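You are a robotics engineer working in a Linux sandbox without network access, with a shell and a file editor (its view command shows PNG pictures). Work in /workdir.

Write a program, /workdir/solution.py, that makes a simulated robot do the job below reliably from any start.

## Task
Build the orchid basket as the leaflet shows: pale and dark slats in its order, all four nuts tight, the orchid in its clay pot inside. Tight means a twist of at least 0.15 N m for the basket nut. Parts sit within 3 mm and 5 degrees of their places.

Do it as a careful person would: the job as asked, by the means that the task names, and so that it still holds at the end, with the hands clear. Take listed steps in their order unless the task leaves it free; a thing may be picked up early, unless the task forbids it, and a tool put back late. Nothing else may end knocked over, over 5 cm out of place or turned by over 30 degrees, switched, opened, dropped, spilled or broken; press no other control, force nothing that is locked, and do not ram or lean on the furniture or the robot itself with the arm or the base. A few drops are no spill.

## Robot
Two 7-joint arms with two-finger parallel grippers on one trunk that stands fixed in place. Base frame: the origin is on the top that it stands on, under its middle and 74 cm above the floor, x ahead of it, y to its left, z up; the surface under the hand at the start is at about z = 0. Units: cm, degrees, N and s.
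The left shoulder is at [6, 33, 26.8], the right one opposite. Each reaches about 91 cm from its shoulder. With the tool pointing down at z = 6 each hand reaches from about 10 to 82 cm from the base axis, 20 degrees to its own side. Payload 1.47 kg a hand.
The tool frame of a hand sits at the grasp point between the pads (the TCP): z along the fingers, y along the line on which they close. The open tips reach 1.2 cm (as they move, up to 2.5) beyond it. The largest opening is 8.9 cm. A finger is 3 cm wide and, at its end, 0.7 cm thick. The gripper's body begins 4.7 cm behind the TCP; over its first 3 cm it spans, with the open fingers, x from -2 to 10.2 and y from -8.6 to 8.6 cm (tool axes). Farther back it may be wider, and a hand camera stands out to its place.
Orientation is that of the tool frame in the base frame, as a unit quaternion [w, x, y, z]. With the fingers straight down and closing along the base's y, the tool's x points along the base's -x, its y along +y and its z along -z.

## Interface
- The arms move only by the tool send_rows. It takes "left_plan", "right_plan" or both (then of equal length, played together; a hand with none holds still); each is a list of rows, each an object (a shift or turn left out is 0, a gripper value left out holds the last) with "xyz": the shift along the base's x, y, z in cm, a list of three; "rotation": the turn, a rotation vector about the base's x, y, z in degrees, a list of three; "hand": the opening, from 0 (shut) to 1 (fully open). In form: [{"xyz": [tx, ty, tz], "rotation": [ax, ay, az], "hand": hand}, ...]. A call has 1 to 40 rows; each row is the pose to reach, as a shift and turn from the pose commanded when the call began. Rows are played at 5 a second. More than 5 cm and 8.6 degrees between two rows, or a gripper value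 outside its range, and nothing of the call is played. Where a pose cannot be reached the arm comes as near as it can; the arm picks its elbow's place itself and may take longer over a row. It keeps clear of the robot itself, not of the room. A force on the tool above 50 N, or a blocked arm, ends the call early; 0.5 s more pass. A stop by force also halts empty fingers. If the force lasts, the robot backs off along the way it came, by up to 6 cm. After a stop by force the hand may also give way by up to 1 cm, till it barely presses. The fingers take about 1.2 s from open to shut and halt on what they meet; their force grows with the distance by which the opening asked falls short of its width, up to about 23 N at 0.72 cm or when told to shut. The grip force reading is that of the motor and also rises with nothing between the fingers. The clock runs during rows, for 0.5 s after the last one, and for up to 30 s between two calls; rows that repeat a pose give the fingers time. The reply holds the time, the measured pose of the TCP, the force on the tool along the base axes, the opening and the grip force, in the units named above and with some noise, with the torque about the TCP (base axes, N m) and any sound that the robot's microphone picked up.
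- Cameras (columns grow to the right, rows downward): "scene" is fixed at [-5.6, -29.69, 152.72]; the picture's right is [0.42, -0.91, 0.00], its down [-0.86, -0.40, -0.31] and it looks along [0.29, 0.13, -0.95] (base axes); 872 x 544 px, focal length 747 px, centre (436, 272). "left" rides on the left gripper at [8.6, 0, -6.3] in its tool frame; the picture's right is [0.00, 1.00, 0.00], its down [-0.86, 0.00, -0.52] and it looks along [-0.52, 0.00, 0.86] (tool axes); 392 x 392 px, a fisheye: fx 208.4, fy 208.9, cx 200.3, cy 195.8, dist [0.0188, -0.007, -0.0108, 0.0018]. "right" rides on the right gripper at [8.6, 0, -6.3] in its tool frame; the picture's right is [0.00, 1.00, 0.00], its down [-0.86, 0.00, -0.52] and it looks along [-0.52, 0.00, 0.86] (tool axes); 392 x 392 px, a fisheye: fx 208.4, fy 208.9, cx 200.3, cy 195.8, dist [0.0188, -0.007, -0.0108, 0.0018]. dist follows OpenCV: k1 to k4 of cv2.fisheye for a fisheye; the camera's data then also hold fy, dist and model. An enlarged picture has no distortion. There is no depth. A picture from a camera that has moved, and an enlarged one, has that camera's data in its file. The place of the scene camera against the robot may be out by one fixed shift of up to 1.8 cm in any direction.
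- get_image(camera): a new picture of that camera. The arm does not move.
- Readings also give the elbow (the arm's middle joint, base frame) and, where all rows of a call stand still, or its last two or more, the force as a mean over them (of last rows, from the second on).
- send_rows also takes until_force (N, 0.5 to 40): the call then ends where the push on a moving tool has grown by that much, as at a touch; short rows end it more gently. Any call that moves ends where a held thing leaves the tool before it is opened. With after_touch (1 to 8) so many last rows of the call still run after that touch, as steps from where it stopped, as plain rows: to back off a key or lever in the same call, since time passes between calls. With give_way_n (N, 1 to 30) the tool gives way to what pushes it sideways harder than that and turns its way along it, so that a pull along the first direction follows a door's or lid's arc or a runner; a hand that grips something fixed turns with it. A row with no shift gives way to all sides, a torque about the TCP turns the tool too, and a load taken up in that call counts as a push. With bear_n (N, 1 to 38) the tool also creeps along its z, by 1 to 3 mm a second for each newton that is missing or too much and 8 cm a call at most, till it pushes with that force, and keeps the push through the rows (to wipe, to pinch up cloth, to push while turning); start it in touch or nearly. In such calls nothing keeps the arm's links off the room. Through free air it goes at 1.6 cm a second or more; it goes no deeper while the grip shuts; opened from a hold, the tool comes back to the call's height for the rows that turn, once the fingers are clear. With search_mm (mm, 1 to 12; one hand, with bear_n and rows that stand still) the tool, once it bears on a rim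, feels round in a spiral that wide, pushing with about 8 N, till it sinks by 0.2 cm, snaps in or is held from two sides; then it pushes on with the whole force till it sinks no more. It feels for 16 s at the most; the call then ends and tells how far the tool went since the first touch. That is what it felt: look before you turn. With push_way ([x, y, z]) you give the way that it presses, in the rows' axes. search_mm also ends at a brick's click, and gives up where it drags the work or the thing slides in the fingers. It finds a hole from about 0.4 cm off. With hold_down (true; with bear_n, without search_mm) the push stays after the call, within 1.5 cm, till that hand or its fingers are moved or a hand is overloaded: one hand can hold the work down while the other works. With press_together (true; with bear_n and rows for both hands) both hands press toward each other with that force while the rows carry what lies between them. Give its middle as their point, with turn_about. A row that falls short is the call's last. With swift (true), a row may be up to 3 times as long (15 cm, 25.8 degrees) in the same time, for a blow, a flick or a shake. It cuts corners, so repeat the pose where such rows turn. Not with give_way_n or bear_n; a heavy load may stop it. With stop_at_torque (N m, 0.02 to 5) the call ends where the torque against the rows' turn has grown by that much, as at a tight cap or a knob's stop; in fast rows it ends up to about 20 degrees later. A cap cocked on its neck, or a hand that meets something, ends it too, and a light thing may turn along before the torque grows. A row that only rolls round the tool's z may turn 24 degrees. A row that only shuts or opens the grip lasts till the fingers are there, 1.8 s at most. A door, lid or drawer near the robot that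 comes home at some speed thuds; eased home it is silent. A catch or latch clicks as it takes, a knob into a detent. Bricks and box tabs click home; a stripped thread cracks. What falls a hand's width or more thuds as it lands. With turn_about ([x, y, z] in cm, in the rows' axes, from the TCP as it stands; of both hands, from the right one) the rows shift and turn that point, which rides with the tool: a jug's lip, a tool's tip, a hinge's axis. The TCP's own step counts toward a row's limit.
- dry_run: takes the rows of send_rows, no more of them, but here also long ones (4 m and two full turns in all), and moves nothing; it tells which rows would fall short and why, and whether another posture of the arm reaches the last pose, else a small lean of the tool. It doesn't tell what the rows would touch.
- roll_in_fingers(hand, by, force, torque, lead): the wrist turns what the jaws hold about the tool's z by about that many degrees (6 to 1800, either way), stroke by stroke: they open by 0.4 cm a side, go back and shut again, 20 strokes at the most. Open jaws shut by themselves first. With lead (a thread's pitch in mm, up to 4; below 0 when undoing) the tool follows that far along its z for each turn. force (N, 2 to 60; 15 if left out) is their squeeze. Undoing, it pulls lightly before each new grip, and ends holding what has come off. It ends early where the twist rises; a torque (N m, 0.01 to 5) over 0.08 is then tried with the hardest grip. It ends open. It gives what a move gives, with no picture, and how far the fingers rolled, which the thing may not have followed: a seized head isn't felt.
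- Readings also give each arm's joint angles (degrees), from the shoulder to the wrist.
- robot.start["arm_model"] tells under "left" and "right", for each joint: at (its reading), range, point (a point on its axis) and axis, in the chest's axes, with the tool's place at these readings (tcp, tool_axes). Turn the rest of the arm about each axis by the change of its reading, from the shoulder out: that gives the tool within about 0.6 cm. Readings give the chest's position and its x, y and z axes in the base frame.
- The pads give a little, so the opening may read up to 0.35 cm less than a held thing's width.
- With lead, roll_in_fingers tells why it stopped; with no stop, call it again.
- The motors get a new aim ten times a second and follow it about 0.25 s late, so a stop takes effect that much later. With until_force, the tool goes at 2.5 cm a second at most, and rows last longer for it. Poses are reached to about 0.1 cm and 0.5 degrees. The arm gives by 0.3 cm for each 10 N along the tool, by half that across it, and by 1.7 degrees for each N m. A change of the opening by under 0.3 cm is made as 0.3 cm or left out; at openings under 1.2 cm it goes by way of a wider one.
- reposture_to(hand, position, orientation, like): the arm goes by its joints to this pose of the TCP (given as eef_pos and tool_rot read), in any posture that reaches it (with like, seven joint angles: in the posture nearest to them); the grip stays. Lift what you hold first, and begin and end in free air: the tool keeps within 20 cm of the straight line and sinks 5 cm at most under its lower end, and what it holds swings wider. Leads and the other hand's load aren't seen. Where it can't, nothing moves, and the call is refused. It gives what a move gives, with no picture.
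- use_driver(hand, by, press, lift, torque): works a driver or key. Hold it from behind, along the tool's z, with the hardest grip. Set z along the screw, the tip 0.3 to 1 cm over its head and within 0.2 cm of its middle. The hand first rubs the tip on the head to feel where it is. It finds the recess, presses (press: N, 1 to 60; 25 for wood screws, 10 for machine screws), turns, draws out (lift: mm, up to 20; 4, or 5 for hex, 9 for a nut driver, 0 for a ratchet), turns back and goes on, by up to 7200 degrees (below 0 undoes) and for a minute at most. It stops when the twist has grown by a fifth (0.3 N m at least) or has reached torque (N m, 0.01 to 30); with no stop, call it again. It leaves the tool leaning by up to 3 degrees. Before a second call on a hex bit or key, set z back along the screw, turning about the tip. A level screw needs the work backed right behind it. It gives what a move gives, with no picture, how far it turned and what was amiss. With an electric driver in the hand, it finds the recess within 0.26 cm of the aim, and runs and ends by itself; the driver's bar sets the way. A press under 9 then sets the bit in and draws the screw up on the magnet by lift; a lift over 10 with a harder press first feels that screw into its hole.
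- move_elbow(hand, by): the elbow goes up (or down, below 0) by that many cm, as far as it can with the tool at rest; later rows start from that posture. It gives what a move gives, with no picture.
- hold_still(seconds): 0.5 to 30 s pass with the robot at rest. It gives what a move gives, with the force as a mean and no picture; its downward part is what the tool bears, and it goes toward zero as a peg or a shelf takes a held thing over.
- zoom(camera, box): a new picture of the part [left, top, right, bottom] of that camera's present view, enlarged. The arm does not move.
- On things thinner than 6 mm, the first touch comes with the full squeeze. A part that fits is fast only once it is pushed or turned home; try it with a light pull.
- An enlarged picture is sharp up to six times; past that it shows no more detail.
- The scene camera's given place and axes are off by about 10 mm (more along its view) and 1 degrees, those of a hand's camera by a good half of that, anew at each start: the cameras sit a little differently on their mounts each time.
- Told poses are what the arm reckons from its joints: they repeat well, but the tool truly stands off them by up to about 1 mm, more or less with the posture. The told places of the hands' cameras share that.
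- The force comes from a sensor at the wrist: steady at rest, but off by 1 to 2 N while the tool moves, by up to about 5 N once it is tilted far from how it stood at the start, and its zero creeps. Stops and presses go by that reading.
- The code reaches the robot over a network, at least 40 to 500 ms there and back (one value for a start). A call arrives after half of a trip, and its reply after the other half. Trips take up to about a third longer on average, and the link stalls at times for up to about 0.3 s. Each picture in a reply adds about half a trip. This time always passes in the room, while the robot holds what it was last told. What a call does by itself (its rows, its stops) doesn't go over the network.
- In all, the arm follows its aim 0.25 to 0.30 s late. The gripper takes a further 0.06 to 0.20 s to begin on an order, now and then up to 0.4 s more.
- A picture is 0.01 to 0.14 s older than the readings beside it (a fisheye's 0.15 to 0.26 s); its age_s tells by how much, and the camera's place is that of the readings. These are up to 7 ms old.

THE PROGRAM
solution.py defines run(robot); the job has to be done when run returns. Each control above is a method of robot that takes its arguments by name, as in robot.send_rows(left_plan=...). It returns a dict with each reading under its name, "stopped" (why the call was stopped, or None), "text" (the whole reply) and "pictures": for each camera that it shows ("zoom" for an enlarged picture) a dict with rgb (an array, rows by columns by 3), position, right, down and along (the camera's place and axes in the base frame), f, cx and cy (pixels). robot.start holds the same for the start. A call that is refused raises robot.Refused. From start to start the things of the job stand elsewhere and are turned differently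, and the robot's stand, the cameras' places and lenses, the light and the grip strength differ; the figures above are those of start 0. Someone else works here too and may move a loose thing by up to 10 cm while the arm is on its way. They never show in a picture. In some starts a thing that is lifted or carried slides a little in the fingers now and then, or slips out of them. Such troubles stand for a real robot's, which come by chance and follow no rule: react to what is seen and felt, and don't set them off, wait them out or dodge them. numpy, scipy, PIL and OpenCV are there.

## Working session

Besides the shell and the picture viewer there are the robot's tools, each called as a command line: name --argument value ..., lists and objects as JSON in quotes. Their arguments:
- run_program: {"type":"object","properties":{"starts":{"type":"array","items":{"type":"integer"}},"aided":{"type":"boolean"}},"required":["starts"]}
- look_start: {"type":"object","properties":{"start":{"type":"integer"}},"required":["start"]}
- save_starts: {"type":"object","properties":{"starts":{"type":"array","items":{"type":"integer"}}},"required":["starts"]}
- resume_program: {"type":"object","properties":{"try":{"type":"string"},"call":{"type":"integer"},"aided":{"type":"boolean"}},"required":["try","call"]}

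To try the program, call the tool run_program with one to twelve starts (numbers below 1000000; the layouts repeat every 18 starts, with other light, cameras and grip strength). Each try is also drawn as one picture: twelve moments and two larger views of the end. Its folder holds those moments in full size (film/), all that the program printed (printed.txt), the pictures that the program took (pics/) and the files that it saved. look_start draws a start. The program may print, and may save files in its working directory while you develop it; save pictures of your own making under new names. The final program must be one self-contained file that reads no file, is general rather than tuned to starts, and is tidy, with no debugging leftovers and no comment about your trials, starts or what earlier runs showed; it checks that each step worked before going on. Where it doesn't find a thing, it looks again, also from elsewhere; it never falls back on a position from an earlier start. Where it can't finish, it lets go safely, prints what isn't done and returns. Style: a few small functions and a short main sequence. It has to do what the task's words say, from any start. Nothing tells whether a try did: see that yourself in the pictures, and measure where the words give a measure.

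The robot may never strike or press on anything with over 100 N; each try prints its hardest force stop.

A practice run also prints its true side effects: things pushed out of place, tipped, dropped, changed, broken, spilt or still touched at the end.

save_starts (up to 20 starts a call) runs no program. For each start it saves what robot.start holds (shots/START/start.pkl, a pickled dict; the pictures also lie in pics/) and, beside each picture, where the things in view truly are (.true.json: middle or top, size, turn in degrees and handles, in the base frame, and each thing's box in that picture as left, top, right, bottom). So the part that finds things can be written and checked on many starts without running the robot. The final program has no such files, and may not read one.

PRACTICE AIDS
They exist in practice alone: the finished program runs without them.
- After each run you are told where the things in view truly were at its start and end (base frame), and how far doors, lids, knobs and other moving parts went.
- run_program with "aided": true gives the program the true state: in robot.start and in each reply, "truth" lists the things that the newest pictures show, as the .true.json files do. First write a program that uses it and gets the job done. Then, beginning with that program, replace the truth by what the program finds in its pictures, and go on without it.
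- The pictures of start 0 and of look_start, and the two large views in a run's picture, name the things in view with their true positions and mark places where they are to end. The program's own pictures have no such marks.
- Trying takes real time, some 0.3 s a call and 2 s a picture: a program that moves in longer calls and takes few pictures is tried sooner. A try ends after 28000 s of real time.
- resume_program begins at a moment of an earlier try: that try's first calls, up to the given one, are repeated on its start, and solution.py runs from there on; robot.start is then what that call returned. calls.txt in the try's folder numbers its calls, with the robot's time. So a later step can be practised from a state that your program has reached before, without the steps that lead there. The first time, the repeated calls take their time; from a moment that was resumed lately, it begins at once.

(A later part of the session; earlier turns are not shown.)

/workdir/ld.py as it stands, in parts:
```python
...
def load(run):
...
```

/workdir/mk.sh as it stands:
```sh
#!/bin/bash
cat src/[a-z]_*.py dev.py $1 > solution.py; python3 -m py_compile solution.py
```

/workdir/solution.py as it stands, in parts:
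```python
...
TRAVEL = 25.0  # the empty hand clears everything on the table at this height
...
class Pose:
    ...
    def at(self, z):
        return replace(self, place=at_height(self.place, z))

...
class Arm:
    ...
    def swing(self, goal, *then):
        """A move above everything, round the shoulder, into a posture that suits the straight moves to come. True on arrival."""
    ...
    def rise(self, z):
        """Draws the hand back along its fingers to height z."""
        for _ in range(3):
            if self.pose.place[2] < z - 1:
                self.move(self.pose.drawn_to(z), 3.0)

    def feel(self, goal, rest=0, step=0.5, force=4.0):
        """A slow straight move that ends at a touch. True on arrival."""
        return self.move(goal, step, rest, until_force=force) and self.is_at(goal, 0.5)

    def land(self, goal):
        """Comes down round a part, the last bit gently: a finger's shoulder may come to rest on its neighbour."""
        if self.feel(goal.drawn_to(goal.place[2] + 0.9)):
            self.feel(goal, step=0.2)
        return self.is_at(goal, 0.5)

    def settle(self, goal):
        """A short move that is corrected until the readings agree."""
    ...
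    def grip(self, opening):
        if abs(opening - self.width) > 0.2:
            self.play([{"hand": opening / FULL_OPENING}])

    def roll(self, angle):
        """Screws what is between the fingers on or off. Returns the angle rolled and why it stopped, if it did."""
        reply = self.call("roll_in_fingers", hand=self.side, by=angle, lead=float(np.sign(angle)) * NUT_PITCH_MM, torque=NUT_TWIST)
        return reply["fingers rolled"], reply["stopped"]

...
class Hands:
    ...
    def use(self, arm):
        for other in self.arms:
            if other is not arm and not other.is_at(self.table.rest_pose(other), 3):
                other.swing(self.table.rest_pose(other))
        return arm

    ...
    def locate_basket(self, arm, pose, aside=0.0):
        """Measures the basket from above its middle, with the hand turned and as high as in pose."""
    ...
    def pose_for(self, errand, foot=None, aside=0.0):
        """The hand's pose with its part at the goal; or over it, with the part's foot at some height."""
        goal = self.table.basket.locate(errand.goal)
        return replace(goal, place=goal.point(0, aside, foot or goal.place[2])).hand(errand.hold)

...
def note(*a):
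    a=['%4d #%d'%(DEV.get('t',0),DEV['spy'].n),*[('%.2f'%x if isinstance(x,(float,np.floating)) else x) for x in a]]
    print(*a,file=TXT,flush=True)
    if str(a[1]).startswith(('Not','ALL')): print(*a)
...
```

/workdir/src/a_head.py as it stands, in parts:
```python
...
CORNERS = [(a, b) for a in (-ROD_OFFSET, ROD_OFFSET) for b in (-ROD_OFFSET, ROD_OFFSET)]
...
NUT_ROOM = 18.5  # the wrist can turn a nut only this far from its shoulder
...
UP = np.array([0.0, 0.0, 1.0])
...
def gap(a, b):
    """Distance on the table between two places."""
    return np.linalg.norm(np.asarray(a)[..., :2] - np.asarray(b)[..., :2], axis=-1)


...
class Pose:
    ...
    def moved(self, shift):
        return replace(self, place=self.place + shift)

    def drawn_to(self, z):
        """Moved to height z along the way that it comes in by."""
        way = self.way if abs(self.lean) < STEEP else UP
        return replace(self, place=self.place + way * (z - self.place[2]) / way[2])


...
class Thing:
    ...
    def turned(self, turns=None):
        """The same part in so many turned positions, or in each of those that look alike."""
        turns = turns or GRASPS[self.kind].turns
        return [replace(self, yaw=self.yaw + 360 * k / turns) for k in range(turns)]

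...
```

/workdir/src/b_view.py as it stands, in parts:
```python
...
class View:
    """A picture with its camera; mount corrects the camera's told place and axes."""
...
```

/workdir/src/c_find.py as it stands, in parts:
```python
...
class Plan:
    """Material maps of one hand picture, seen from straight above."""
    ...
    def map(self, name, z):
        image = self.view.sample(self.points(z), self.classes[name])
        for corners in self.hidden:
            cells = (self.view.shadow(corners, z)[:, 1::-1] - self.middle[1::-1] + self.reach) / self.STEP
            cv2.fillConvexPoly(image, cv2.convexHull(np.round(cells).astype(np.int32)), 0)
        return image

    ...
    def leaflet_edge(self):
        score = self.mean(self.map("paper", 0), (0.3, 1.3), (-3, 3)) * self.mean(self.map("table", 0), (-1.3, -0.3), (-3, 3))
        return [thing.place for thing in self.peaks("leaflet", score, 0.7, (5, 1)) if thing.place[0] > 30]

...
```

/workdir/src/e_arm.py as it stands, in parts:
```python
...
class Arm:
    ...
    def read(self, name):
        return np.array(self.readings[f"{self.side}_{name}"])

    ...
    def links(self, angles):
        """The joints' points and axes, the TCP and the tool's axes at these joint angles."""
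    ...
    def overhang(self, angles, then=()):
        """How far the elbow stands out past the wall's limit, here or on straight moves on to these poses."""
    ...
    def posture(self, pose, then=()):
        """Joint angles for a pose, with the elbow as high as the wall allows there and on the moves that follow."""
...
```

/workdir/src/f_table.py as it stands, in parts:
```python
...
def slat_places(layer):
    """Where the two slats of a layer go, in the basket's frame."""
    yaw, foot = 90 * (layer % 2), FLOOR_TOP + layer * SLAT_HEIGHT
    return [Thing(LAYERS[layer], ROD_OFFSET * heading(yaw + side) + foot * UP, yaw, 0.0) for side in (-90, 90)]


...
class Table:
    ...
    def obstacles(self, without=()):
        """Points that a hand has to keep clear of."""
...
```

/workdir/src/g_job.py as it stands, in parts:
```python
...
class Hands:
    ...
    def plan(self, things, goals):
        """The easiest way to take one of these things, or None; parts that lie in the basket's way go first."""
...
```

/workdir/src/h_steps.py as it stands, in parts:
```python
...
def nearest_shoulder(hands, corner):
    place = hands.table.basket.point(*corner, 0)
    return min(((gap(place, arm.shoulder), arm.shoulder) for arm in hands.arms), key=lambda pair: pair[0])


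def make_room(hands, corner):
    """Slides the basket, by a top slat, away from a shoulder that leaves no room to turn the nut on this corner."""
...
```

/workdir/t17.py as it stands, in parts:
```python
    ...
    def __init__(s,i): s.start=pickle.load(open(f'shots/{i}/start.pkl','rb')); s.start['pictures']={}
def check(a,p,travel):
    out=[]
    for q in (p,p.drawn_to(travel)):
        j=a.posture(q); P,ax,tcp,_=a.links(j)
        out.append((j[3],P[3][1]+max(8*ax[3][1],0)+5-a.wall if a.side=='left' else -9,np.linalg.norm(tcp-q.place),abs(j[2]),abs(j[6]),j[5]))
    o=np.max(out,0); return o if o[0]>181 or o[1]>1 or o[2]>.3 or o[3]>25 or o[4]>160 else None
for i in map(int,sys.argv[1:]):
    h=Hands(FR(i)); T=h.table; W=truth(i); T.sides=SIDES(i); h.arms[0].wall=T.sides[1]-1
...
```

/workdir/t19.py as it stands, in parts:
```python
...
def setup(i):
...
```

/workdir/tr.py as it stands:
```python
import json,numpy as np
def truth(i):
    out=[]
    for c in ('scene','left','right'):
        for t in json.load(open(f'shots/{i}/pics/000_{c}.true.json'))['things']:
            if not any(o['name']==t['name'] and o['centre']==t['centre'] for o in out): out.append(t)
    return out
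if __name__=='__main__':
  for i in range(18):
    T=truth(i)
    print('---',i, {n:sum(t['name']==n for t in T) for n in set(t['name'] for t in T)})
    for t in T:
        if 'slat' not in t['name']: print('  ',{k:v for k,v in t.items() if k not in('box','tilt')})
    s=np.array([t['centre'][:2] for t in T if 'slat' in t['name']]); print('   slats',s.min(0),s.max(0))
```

run_program --starts '[36,37,43]' --aided true

```text
start 36: the program ran to its end; ended at 180 s after 54 calls; force stops 0; side effects: none; picture: runs/025_start36/film.png
truly, at the start (base frame, cm): basket floor middle [36.0, -13.0, 5.7], turned -90.0 degrees; clay pot middle [44.6, 3.3, 3.8], turned -12.0 degrees; orchid middle [53.6, 20.1, 10.5], turned -62.0 degrees; pale basket slat middle [23.9, 0.2, 0.6], turned -13.0 degrees; pale basket slat middle [29.7, 7.2, 0.6], turned -3.0 degrees; pale basket slat middle [31.7, 13.2, 0.6], turned -178.0 degrees; pale basket slat middle [22.6, 37.9, 0.6], turned -85.0 degrees; dark basket slat middle [26.3, -26.7, 0.6], turned 2.0 degrees; dark basket slat middle [49.1, -15.1, 0.6], turned 96.0 degrees; dark basket slat middle [21.8, -37.8, 0.6], turned 30.0 degrees; dark basket slat middle [34.0, -65.4, 0.6], turned -147.0 degrees; pale basket slat middle [33.6, 18.9, 0.6], turned 3.0 degrees; pale basket slat middle [35.4, 25.3, 0.6], turned -6.0 degrees; pale basket slat middle [58.0, -45.5, 0.6], turned -65.0 degrees; pale basket slat middle [34.2, -57.3, 0.6], turned 1.0 degrees; dark basket slat middle [40.7, -42.6, 0.6], turned -60.0 degrees
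truly, at the end (base frame, cm): basket floor middle [36.0, -13.0, 5.7], turned -90.0 degrees; clay pot middle [44.6, 3.3, 3.8], turned -12.0 degrees; orchid middle [53.6, 20.1, 10.5], turned -62.0 degrees; pale basket slat middle [20.6, 0.3, 0.6], turned -13.0 degrees; pale basket slat middle [29.7, 7.2, 0.6], turned -3.0 degrees; pale basket slat middle [31.7, 13.2, 0.6], turned -178.0 degrees; pale basket slat middle [22.6, 37.9, 0.6], turned -85.0 degrees; dark basket slat middle [26.3, -26.7, 0.6], turned 2.0 degrees; dark basket slat middle [49.1, -15.1, 0.6], turned 96.0 degrees; dark basket slat middle [21.8, -37.8, 0.6], turned 30.0 degrees; dark basket slat middle [34.0, -65.4, 0.6], turned -147.0 degrees; pale basket slat middle [33.6, 18.9, 0.6], turned 3.0 degrees; pale basket slat middle [35.4, 25.3, 0.6], turned -6.0 degrees; pale basket slat middle [58.0, -45.5, 0.6], turned -65.0 degrees; pale basket slat middle [34.2, -57.3, 0.6], turned 1.0 degrees; dark basket slat middle [43.5, -44.3, 0.6], turned -60.0 degrees
pale map [-3.02 -0.09  0.  ] 0.0
  true [-3.3  0.1  0. ] 0.0
dark map [ 2.82 -1.69  0.  ] 0.0
  true [ 2.8 -1.7  0. ] 0.0
nut map [-3.41  0.3   0.  ] 0.0
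max elbow y 38.81 side 48.74516894954361 cpu 63 {'reposture_to': 119, 'get_image': 0, 'zoom': 0, 'send_rows': 56}

start 37: the program ran to its end; ended at 172 s after 57 calls; force stops 0; side effects: none; picture: runs/025_start37/film.png
truly, at the start (base frame, cm): basket floor middle [26.9, -17.0, 5.7], turned 14.0 degrees; clay pot middle [51.9, 3.7, 3.8], turned 79.0 degrees; orchid middle [49.2, 17.7, 10.5], turned -92.0 degrees; pale basket slat middle [36.7, -3.6, 0.6], turned -1.0 degrees; pale basket slat middle [35.3, 1.8, 0.6], turned 2.0 degrees; pale basket slat middle [47.6, -9.8, 0.6], turned 1.0 degrees; pale basket slat middle [45.6, 35.9, 0.6], turned 163.0 degrees; dark basket slat middle [30.2, -29.7, 0.6], turned 0.0 degrees; dark basket slat middle [28.5, -36.7, 0.6], turned 11.0 degrees; dark basket slat middle [34.1, -45.4, 0.6], turned 5.0 degrees; dark basket slat middle [53.1, -32.7, 0.6], turned 105.0 degrees; pale basket slat middle [38.4, 29.2, 0.6], turned 7.0 degrees; pale basket slat middle [26.6, 19.1, 0.6], turned 1.0 degrees; pale basket slat middle [16.7, -64.7, 0.6], turned -125.0 degrees; pale basket slat middle [37.1, -68.5, 0.6], turned 143.0 degrees; dark basket slat middle [42.2, -53.4, 0.6], turned 9.0 degrees
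truly, at the end (base frame, cm): basket floor middle [26.9, -17.0, 5.7], turned 14.0 degrees; clay pot middle [51.9, 3.7, 3.8], turned 79.0 degrees; orchid middle [49.2, 17.7, 10.5], turned -92.0 degrees; pale basket slat middle [40.1, -3.5, 0.6], turned -1.0 degrees; pale basket slat middle [35.3, 1.8, 0.6], turned 2.0 degrees; pale basket slat middle [47.6, -9.8, 0.6], turned 1.0 degrees; pale basket slat middle [45.6, 35.9, 0.6], turned 163.0 degrees; dark basket slat middle [30.2, -29.7, 0.6], turned 0.0 degrees; dark basket slat middle [28.5, -36.7, 0.6], turned 11.0 degrees; dark basket slat middle [34.1, -45.4, 0.6], turned 5.0 degrees; dark basket slat middle [53.1, -32.7, 0.6], turned 105.0 degrees; pale basket slat middle [38.4, 29.2, 0.6], turned 7.0 degrees; pale basket slat middle [26.6, 19.1, 0.6], turned 1.0 degrees; pale basket slat middle [16.7, -64.7, 0.6], turned -125.0 degrees; pale basket slat middle [37.1, -68.5, 0.6], turned 143.0 degrees; dark basket slat middle [43.9, -56.4, 0.6], turned 4.0 degrees
pale map [ 3.53 -0.23  0.  ] 0.0
  true [3.4 0.1 0. ] 0.0
dark map [ 1.59 -2.77  0.  ] -4.0
  true [ 1.7 -3.   0. ] -5.0
nut map [1.62 3.05 0.  ] 0.0
max elbow y 30.29 side 43.83217449068748 cpu 64 {'reposture_to': 115, 'get_image': 0, 'zoom': 0, 'send_rows': 53}

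start 43: the program ran to its end; ended at 164 s after 56 calls; force stops 0; side effects: none; picture: runs/025_start43/film.png
truly, at the start (base frame, cm): basket floor middle [31.5, 23.4, 5.7], turned 106.0 degrees; clay pot middle [30.1, 44.0, 3.8], turned 173.0 degrees; orchid middle [45.0, 53.5, 10.5], turned -90.0 degrees; pale basket slat middle [20.4, 37.4, 0.6], turned 4.0 degrees; pale basket slat middle [57.4, 56.9, 0.6], turned -67.0 degrees; pale basket slat middle [49.0, 33.1, 0.6], turned 89.0 degrees; pale basket slat middle [26.6, 51.0, 0.6], turned 1.0 degrees; dark basket slat middle [25.9, 8.4, 0.6], turned -10.0 degrees; dark basket slat middle [23.9, 2.7, 0.6], turned -2.0 degrees; dark basket slat middle [29.0, -2.0, 0.6], turned -1.0 degrees; dark basket slat middle [29.0, -7.0, 0.6], turned 1.0 degrees; pale basket slat middle [32.4, 74.1, 0.6], turned 156.0 degrees; pale basket slat middle [30.6, 61.3, 0.6], turned 152.0 degrees; pale basket slat middle [35.0, -14.2, 0.6], turned 162.0 degrees; pale basket slat middle [37.3, -30.9, 0.6], turned -160.0 degrees; dark basket slat middle [12.3, -12.2, 0.6], turned 0.0 degrees
truly, at the end (base frame, cm): basket floor middle [31.5, 23.4, 5.7], turned 106.0 degrees; clay pot middle [30.1, 44.0, 3.8], turned 173.0 degrees; orchid middle [45.0, 53.5, 10.5], turned -90.0 degrees; pale basket slat middle [20.4, 37.4, 0.6], turned 4.0 degrees; pale basket slat middle [57.4, 56.9, 0.6], turned -67.0 degrees; pale basket slat middle [49.0, 33.1, 0.6], turned 89.0 degrees; pale basket slat middle [26.6, 51.0, 0.6], turned 1.0 degrees; dark basket slat middle [25.9, 8.4, 0.6], turned -10.0 degrees; dark basket slat middle [23.9, 2.7, 0.6], turned -2.0 degrees; dark basket slat middle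 [25.6, -1.9, 0.6], turned 0.0 degrees; dark basket slat middle [29.0, -7.0, 0.6], turned 1.0 degrees; pale basket slat middle [32.4, 74.1, 0.6], turned 156.0 degrees; pale basket slat middle [30.6, 61.3, 0.6], turned 152.0 degrees; pale basket slat middle [37.7, -15.8, 0.6], turned 161.0 degrees; pale basket slat middle [37.3, -30.9, 0.6], turned -160.0 degrees; dark basket slat middle [12.3, -12.2, 0.6], turned 0.0 degrees
pale map [ 2.55 -1.58  0.  ] 0.0
  true [ 2.7 -1.6  0. ] -1.0
dark map [-3.48  0.02  0.  ] 0.0
  true [-3.4  0.1  0. ] 1.0
nut map [-2.72 -1.57  0.  ] 0.0
max elbow y 41.29 side 83.7836302270118 cpu 63 {'reposture_to': 110, 'get_image': 0, 'zoom': 0, 'send_rows': 50}
```

```bash
cd /workdir && python3 - <<'EOF'
s=open('t17.py').read()
a=s.index('def check('); b=s.index('for i in map(int')
s=s[:a]+'''def check(a,p,travel,lift=7):
    top=p.drawn_to(25); l=p.moved(lift*UP); then=(p,l,l.drawn_to(travel))
    j=a.posture(top,then); o=a.overhang(j,then); P,ax,tcp,_=a.links(j); jl=a.posture(p)
    o=np.array([jl[3],o if a.side=='left' else -9,np.linalg.norm(tcp-top.place),abs(j[2]),abs(j[6]),P[3][2]])
    return o if o[0]>181 or o[1]>1 or o[2]>.3 or o[3]>35 or o[4]>160 else None
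'''+s[b:]
open('t17.py','w').write(s)
EOF
(python3 t17.py 0 1 2 3 4 5 6 7 8 > o1.txt & python3 t17.py 9 10 11 12 13 14 15 16 17 > o2.txt; wait); cat o1.txt o2.txt
```

```text
0 r1 r1 r1 r1 r1 r2 r4 r1 r1 l1 l2 l2 l18/4,-35> r1 r10/2,-12 - n0 n0 n1 n0 l2
1 r9/0,-12 r2 r1 l1 r4 r2 r1 r1 r3 r1 l1 l2 l12 PICK[46. 36.][139.  -3.   0.  65.  41.  54.]> r2 r2 - n1 n1 n0 n0 l3 PICK[49. 16.][123.   1.   0.  41. 108.  56.]
2 r1 r1 l1 r1 r1 r2 r1 r1 r1 l2 l3 l1 l14/3,-12> r1 r1 - n0 n1 n0 n0 l1
3 r1 r1 r1 r1 r1 r1 r2 r1 r1 l2 l2 r3 l3 r8/0,-12 - n0 n1 n0 n0 l2
4 r9/0,-12 l1 r12/-3,12 r1 r4 r1 r11/-3,12 r2 r4 l3 l18> r9 GOAL[184.  -9.   0.   0.  53.  43.] l9/2,-12 l15/3,-12> r2 r9/0,-12 - n1 n6 n0 n1 r2
5 r1 l4 r1 r1 l1 r1 r1 r2 r3 r1 l2 l2 l2 r8 PICK[ 24. -26.][182.  -9.   0.   0.  33.  47.] - n0 n0 n1 n0 l2
6 l3 l3 r1 r1 r1 r1 r1 r1 r1 l1 l2 l2 l2 r5 - n0 n0 n1 n0 l2
7 l1 l1 l2 l2 r1 l3 l3 l1 r2 l2 l3 r6 l10/2,-12 r5 - n0 n1 n1 n1 l2
8 r10/0,-12 r5 r1 r6 GOAL[181.  -9.   0.   0.  49.  47.] l1 r1 r1 r5 r2 r3 l2 l12> r2 l15/1,-22> l2 r2 - n0 n0 n3 n1 l14
9 r1 l3 r1 r1 r1 r1 r1 r1 r1 l1 l3 l4 l1 r3 - n0 n0 n1 n0 r2
10 r1 r0 r1 l1 l2 r2 r1 r1 r1 l3 r1 l2 l8 r1 - n0 n0 n0 n1 l2
11 r1 r2 r1 r1 r1 r2 r1 r1 r3 r1 l2 l2 l2 r1 - n0 n1 n0 n0 r2
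12 l9/0,-12 r2 r1 r2 l1 r1 r12/-2,12 r1 r5 r2 l1 l2 l8/0,-12 r10/2,-12 - n0 n0 n1 n0 l1
13 r1 l1 r1 r3 l2 r1 r1 r2 r3 l2 r2 l13> r1 l9/0,-12 r1 - n0 n1 n0 n1 l2
14 l2 r1 r1 r1 r1 r3 r1 r1 r2 l1 l2 l2 l9/0,-12 r1 - n0 n0 n1 n0 l2
15 r1 l2 r1 r1 l1 r4 r2 r2 r3 l1 l2 l3 r6 PICK[ 21. -45.][182.  -9.   0.   0.  10.  47.] r1 - n0 n0 n1 n0 l2
16 l1 r6 r0 r1 l1 r1 r1 r1 r1 r2 l1 l3 l1 r9/2,-12 - n1 n0 n0 n0 l3
17 l1 l8/2,-12 l1 l4 r2 l2 l1 l4 r1 l3 l2 l12/-2,12 r15/3,-12> l1 r10/1,12 - n0 n0 n1 n1 l2
```

```bash
cd /workdir && cat > t44.py <<'EOF'
from t19 import *
import time
for s in (57,55,54):
    L=load('024_start%d'%s); h=setup(s%18); T=h.table; things=list(T.things); old=eval(open(f'runs/024_start{s}/state.txt').read())
    for l in L:
        if l['tag'].startswith(('survey','look_over','pick')) and l.get('dist') is not None and l['n']<400:
            T.leaflet += [edge for edge in Plan(View(l,l['mount'])).leaflet_edge() if all(gap(edge, known) > 0.9 for known in T.leaflet)]
    E=np.array(T.leaflet); O=np.array(old['leaflet']); print(s,len(E),E.min(0),E.max(0),len(O),O.min(0),O.max(0),len(T.obstacles()))
    if s==57:
        t=min(things,key=lambda t:gap(t.place,(63.9,-43.1))); t0=time.time(); print(t,h.plan([t],slat_places(4)[0].turned()),time.time()-t0)
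        print(E[E[:,1].argsort()][:8])
# make_room dry
for i in (4,8,1,7):
    h=setup(i); T=h.table; T.laid=[s for k in range(7) for s in slat_places(k)]; T.things=[t for t in T.things if t.kind=='orchid']
    h.locate_basket=lambda *a:None; h.use=lambda a:a
    for a in h.arms:
        a.grip=a.rise=lambda *x:None; a.swing=a.feel=a.settle=a.land=lambda *x,**k:True; a.holds=lambda k:True
    cs=sorted(CORNERS,key=lambda c:nearest_shoulder(h,c)[0]); print(i,[round(nearest_shoulder(h,c)[0],1) for c in cs])
    if nearest_shoulder(h,cs[0])[0]<NUT_ROOM: make_room(h,cs[0]); print(T.basket,[round(nearest_shoulder(h,c)[0],1) for c in cs])
EOF
python3 t44.py 2>&1 | cut -c1-700
```

```text
57 38 [ 57.03 -36.38   0.  ] [57.7   4.55  0.  ] 15 [ 57.   -35.38   0.  ] [57.86  4.05  0.  ] 3250
Thing(kind='pale', place=array([ 63.9, -43.1,   0. ]), yaw=-6.0, score=1.0) Errand(cost=np.float64(31.442683186823032), arm=<Arm object at 0x7f5bd2276ad0>, thing=Thing(kind='pale', place=array([ 63.9, -43.1,   0. ]), yaw=-6.0, score=1.0), hold=Pose(place=array([-3.22,  0.  ,  2.95]), yaw=0, lean=12.0), goal=Thing(kind='pale', place=array([ 0. , -6. ,  6.5]), yaw=0.0, score=0.0)) 0.10115671157836914
[[ 57.53 -36.38   0.  ]
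 [ 57.53 -35.38   0.  ]
 [ 57.28 -34.38   0.  ]
 [ 57.03 -33.38   0.  ]
 [ 57.03 -32.38   0.  ]
 [ 57.15 -30.86   0.  ]
 [ 57.48 -29.3    0.  ]
 [ 57.48 -28.3    0.  ]]
55 62 [ 58.41 -35.61   0.  ] [60.02  5.33  0.  ] 15 [ 58.56 -33.61   0.  ] [60.43  3.28  0.  ] 4114
54 48 [ 57.48 -31.03   0.  ] [59.17  8.22  0.  ] 14 [ 57.59 -30.03   0.  ] [58.35  8.98  0.  ] 3610
4 [np.float64(14.0), np.float64(20.2), np.float64(25.9), np.float64(29.7)]
   make room 14.043929071685943 [2.7 3.6 0. ] 15.0 left 0.7725852810560483
Thing(kind='basket', place=array([ 21.7, -12.1,   0. ]), yaw=np.float64(134.0), score=1.0) [np.float64(19.9), np.float64(22.3), np.float64(31.9), np.float64(33.4)]
8 [np.float64(16.6), np.float64(23.6), np.float64(28.1), np.float64(32.8)]
   make room 16.56379838466725 [1.75 2.96 0.  ] -15.0 right 1.2866146495014585
Thing(kind='basket', place=array([20.25, -8.94,  0.  ]), yaw=np.float64(-107.0), score=1.0) [np.float64(21.2), np.float64(24.7), np.float64(33.2), np.float64(35.5)]
1 [np.float64(18.7), np.float64(24.5), np.float64(30.5), np.float64(34.3)]
7 [np.float64(18.9), np.float64(27.3), np.float64(29.7), np.float64(35.7)]
```

```bash
cd /workdir && cat > exp16.py <<'EOF'
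NUTS=[]
_assemble=assemble
def assemble(hands,goals,*a):
    e=_assemble(hands,goals,*a)
    if goals[0].kind=='nut': NUTS.append(e)
    return e
_plant=plant_orchid
def plant_orchid(hands):
    for e in NUTS[:3] if int(abs(hands.arms[0].mount[0])*1000)%2 else []:
        a=hands.use(e.arm); hands.locate_basket(a,hands.pose_for(e).at(TRAVEL)); p=hands.pose_for(e).moved(-.2*UP); a.grip(3.8)
        if a.swing(p.at(TRAVEL)) and a.feel(p.moved(3*UP)) and a.settle(p.moved(3*UP)) and a.land(p):
            note('RECHECK',e.goal.place[:2],*a.roll(120.0)); a.grip(3.8)
        a.rise(TRAVEL)
    _plant(hands)
EOF
./mk.sh exp16.py; python3 -m pyflakes solution.py 2>/dev/null | head
```

```text
(no output)
```

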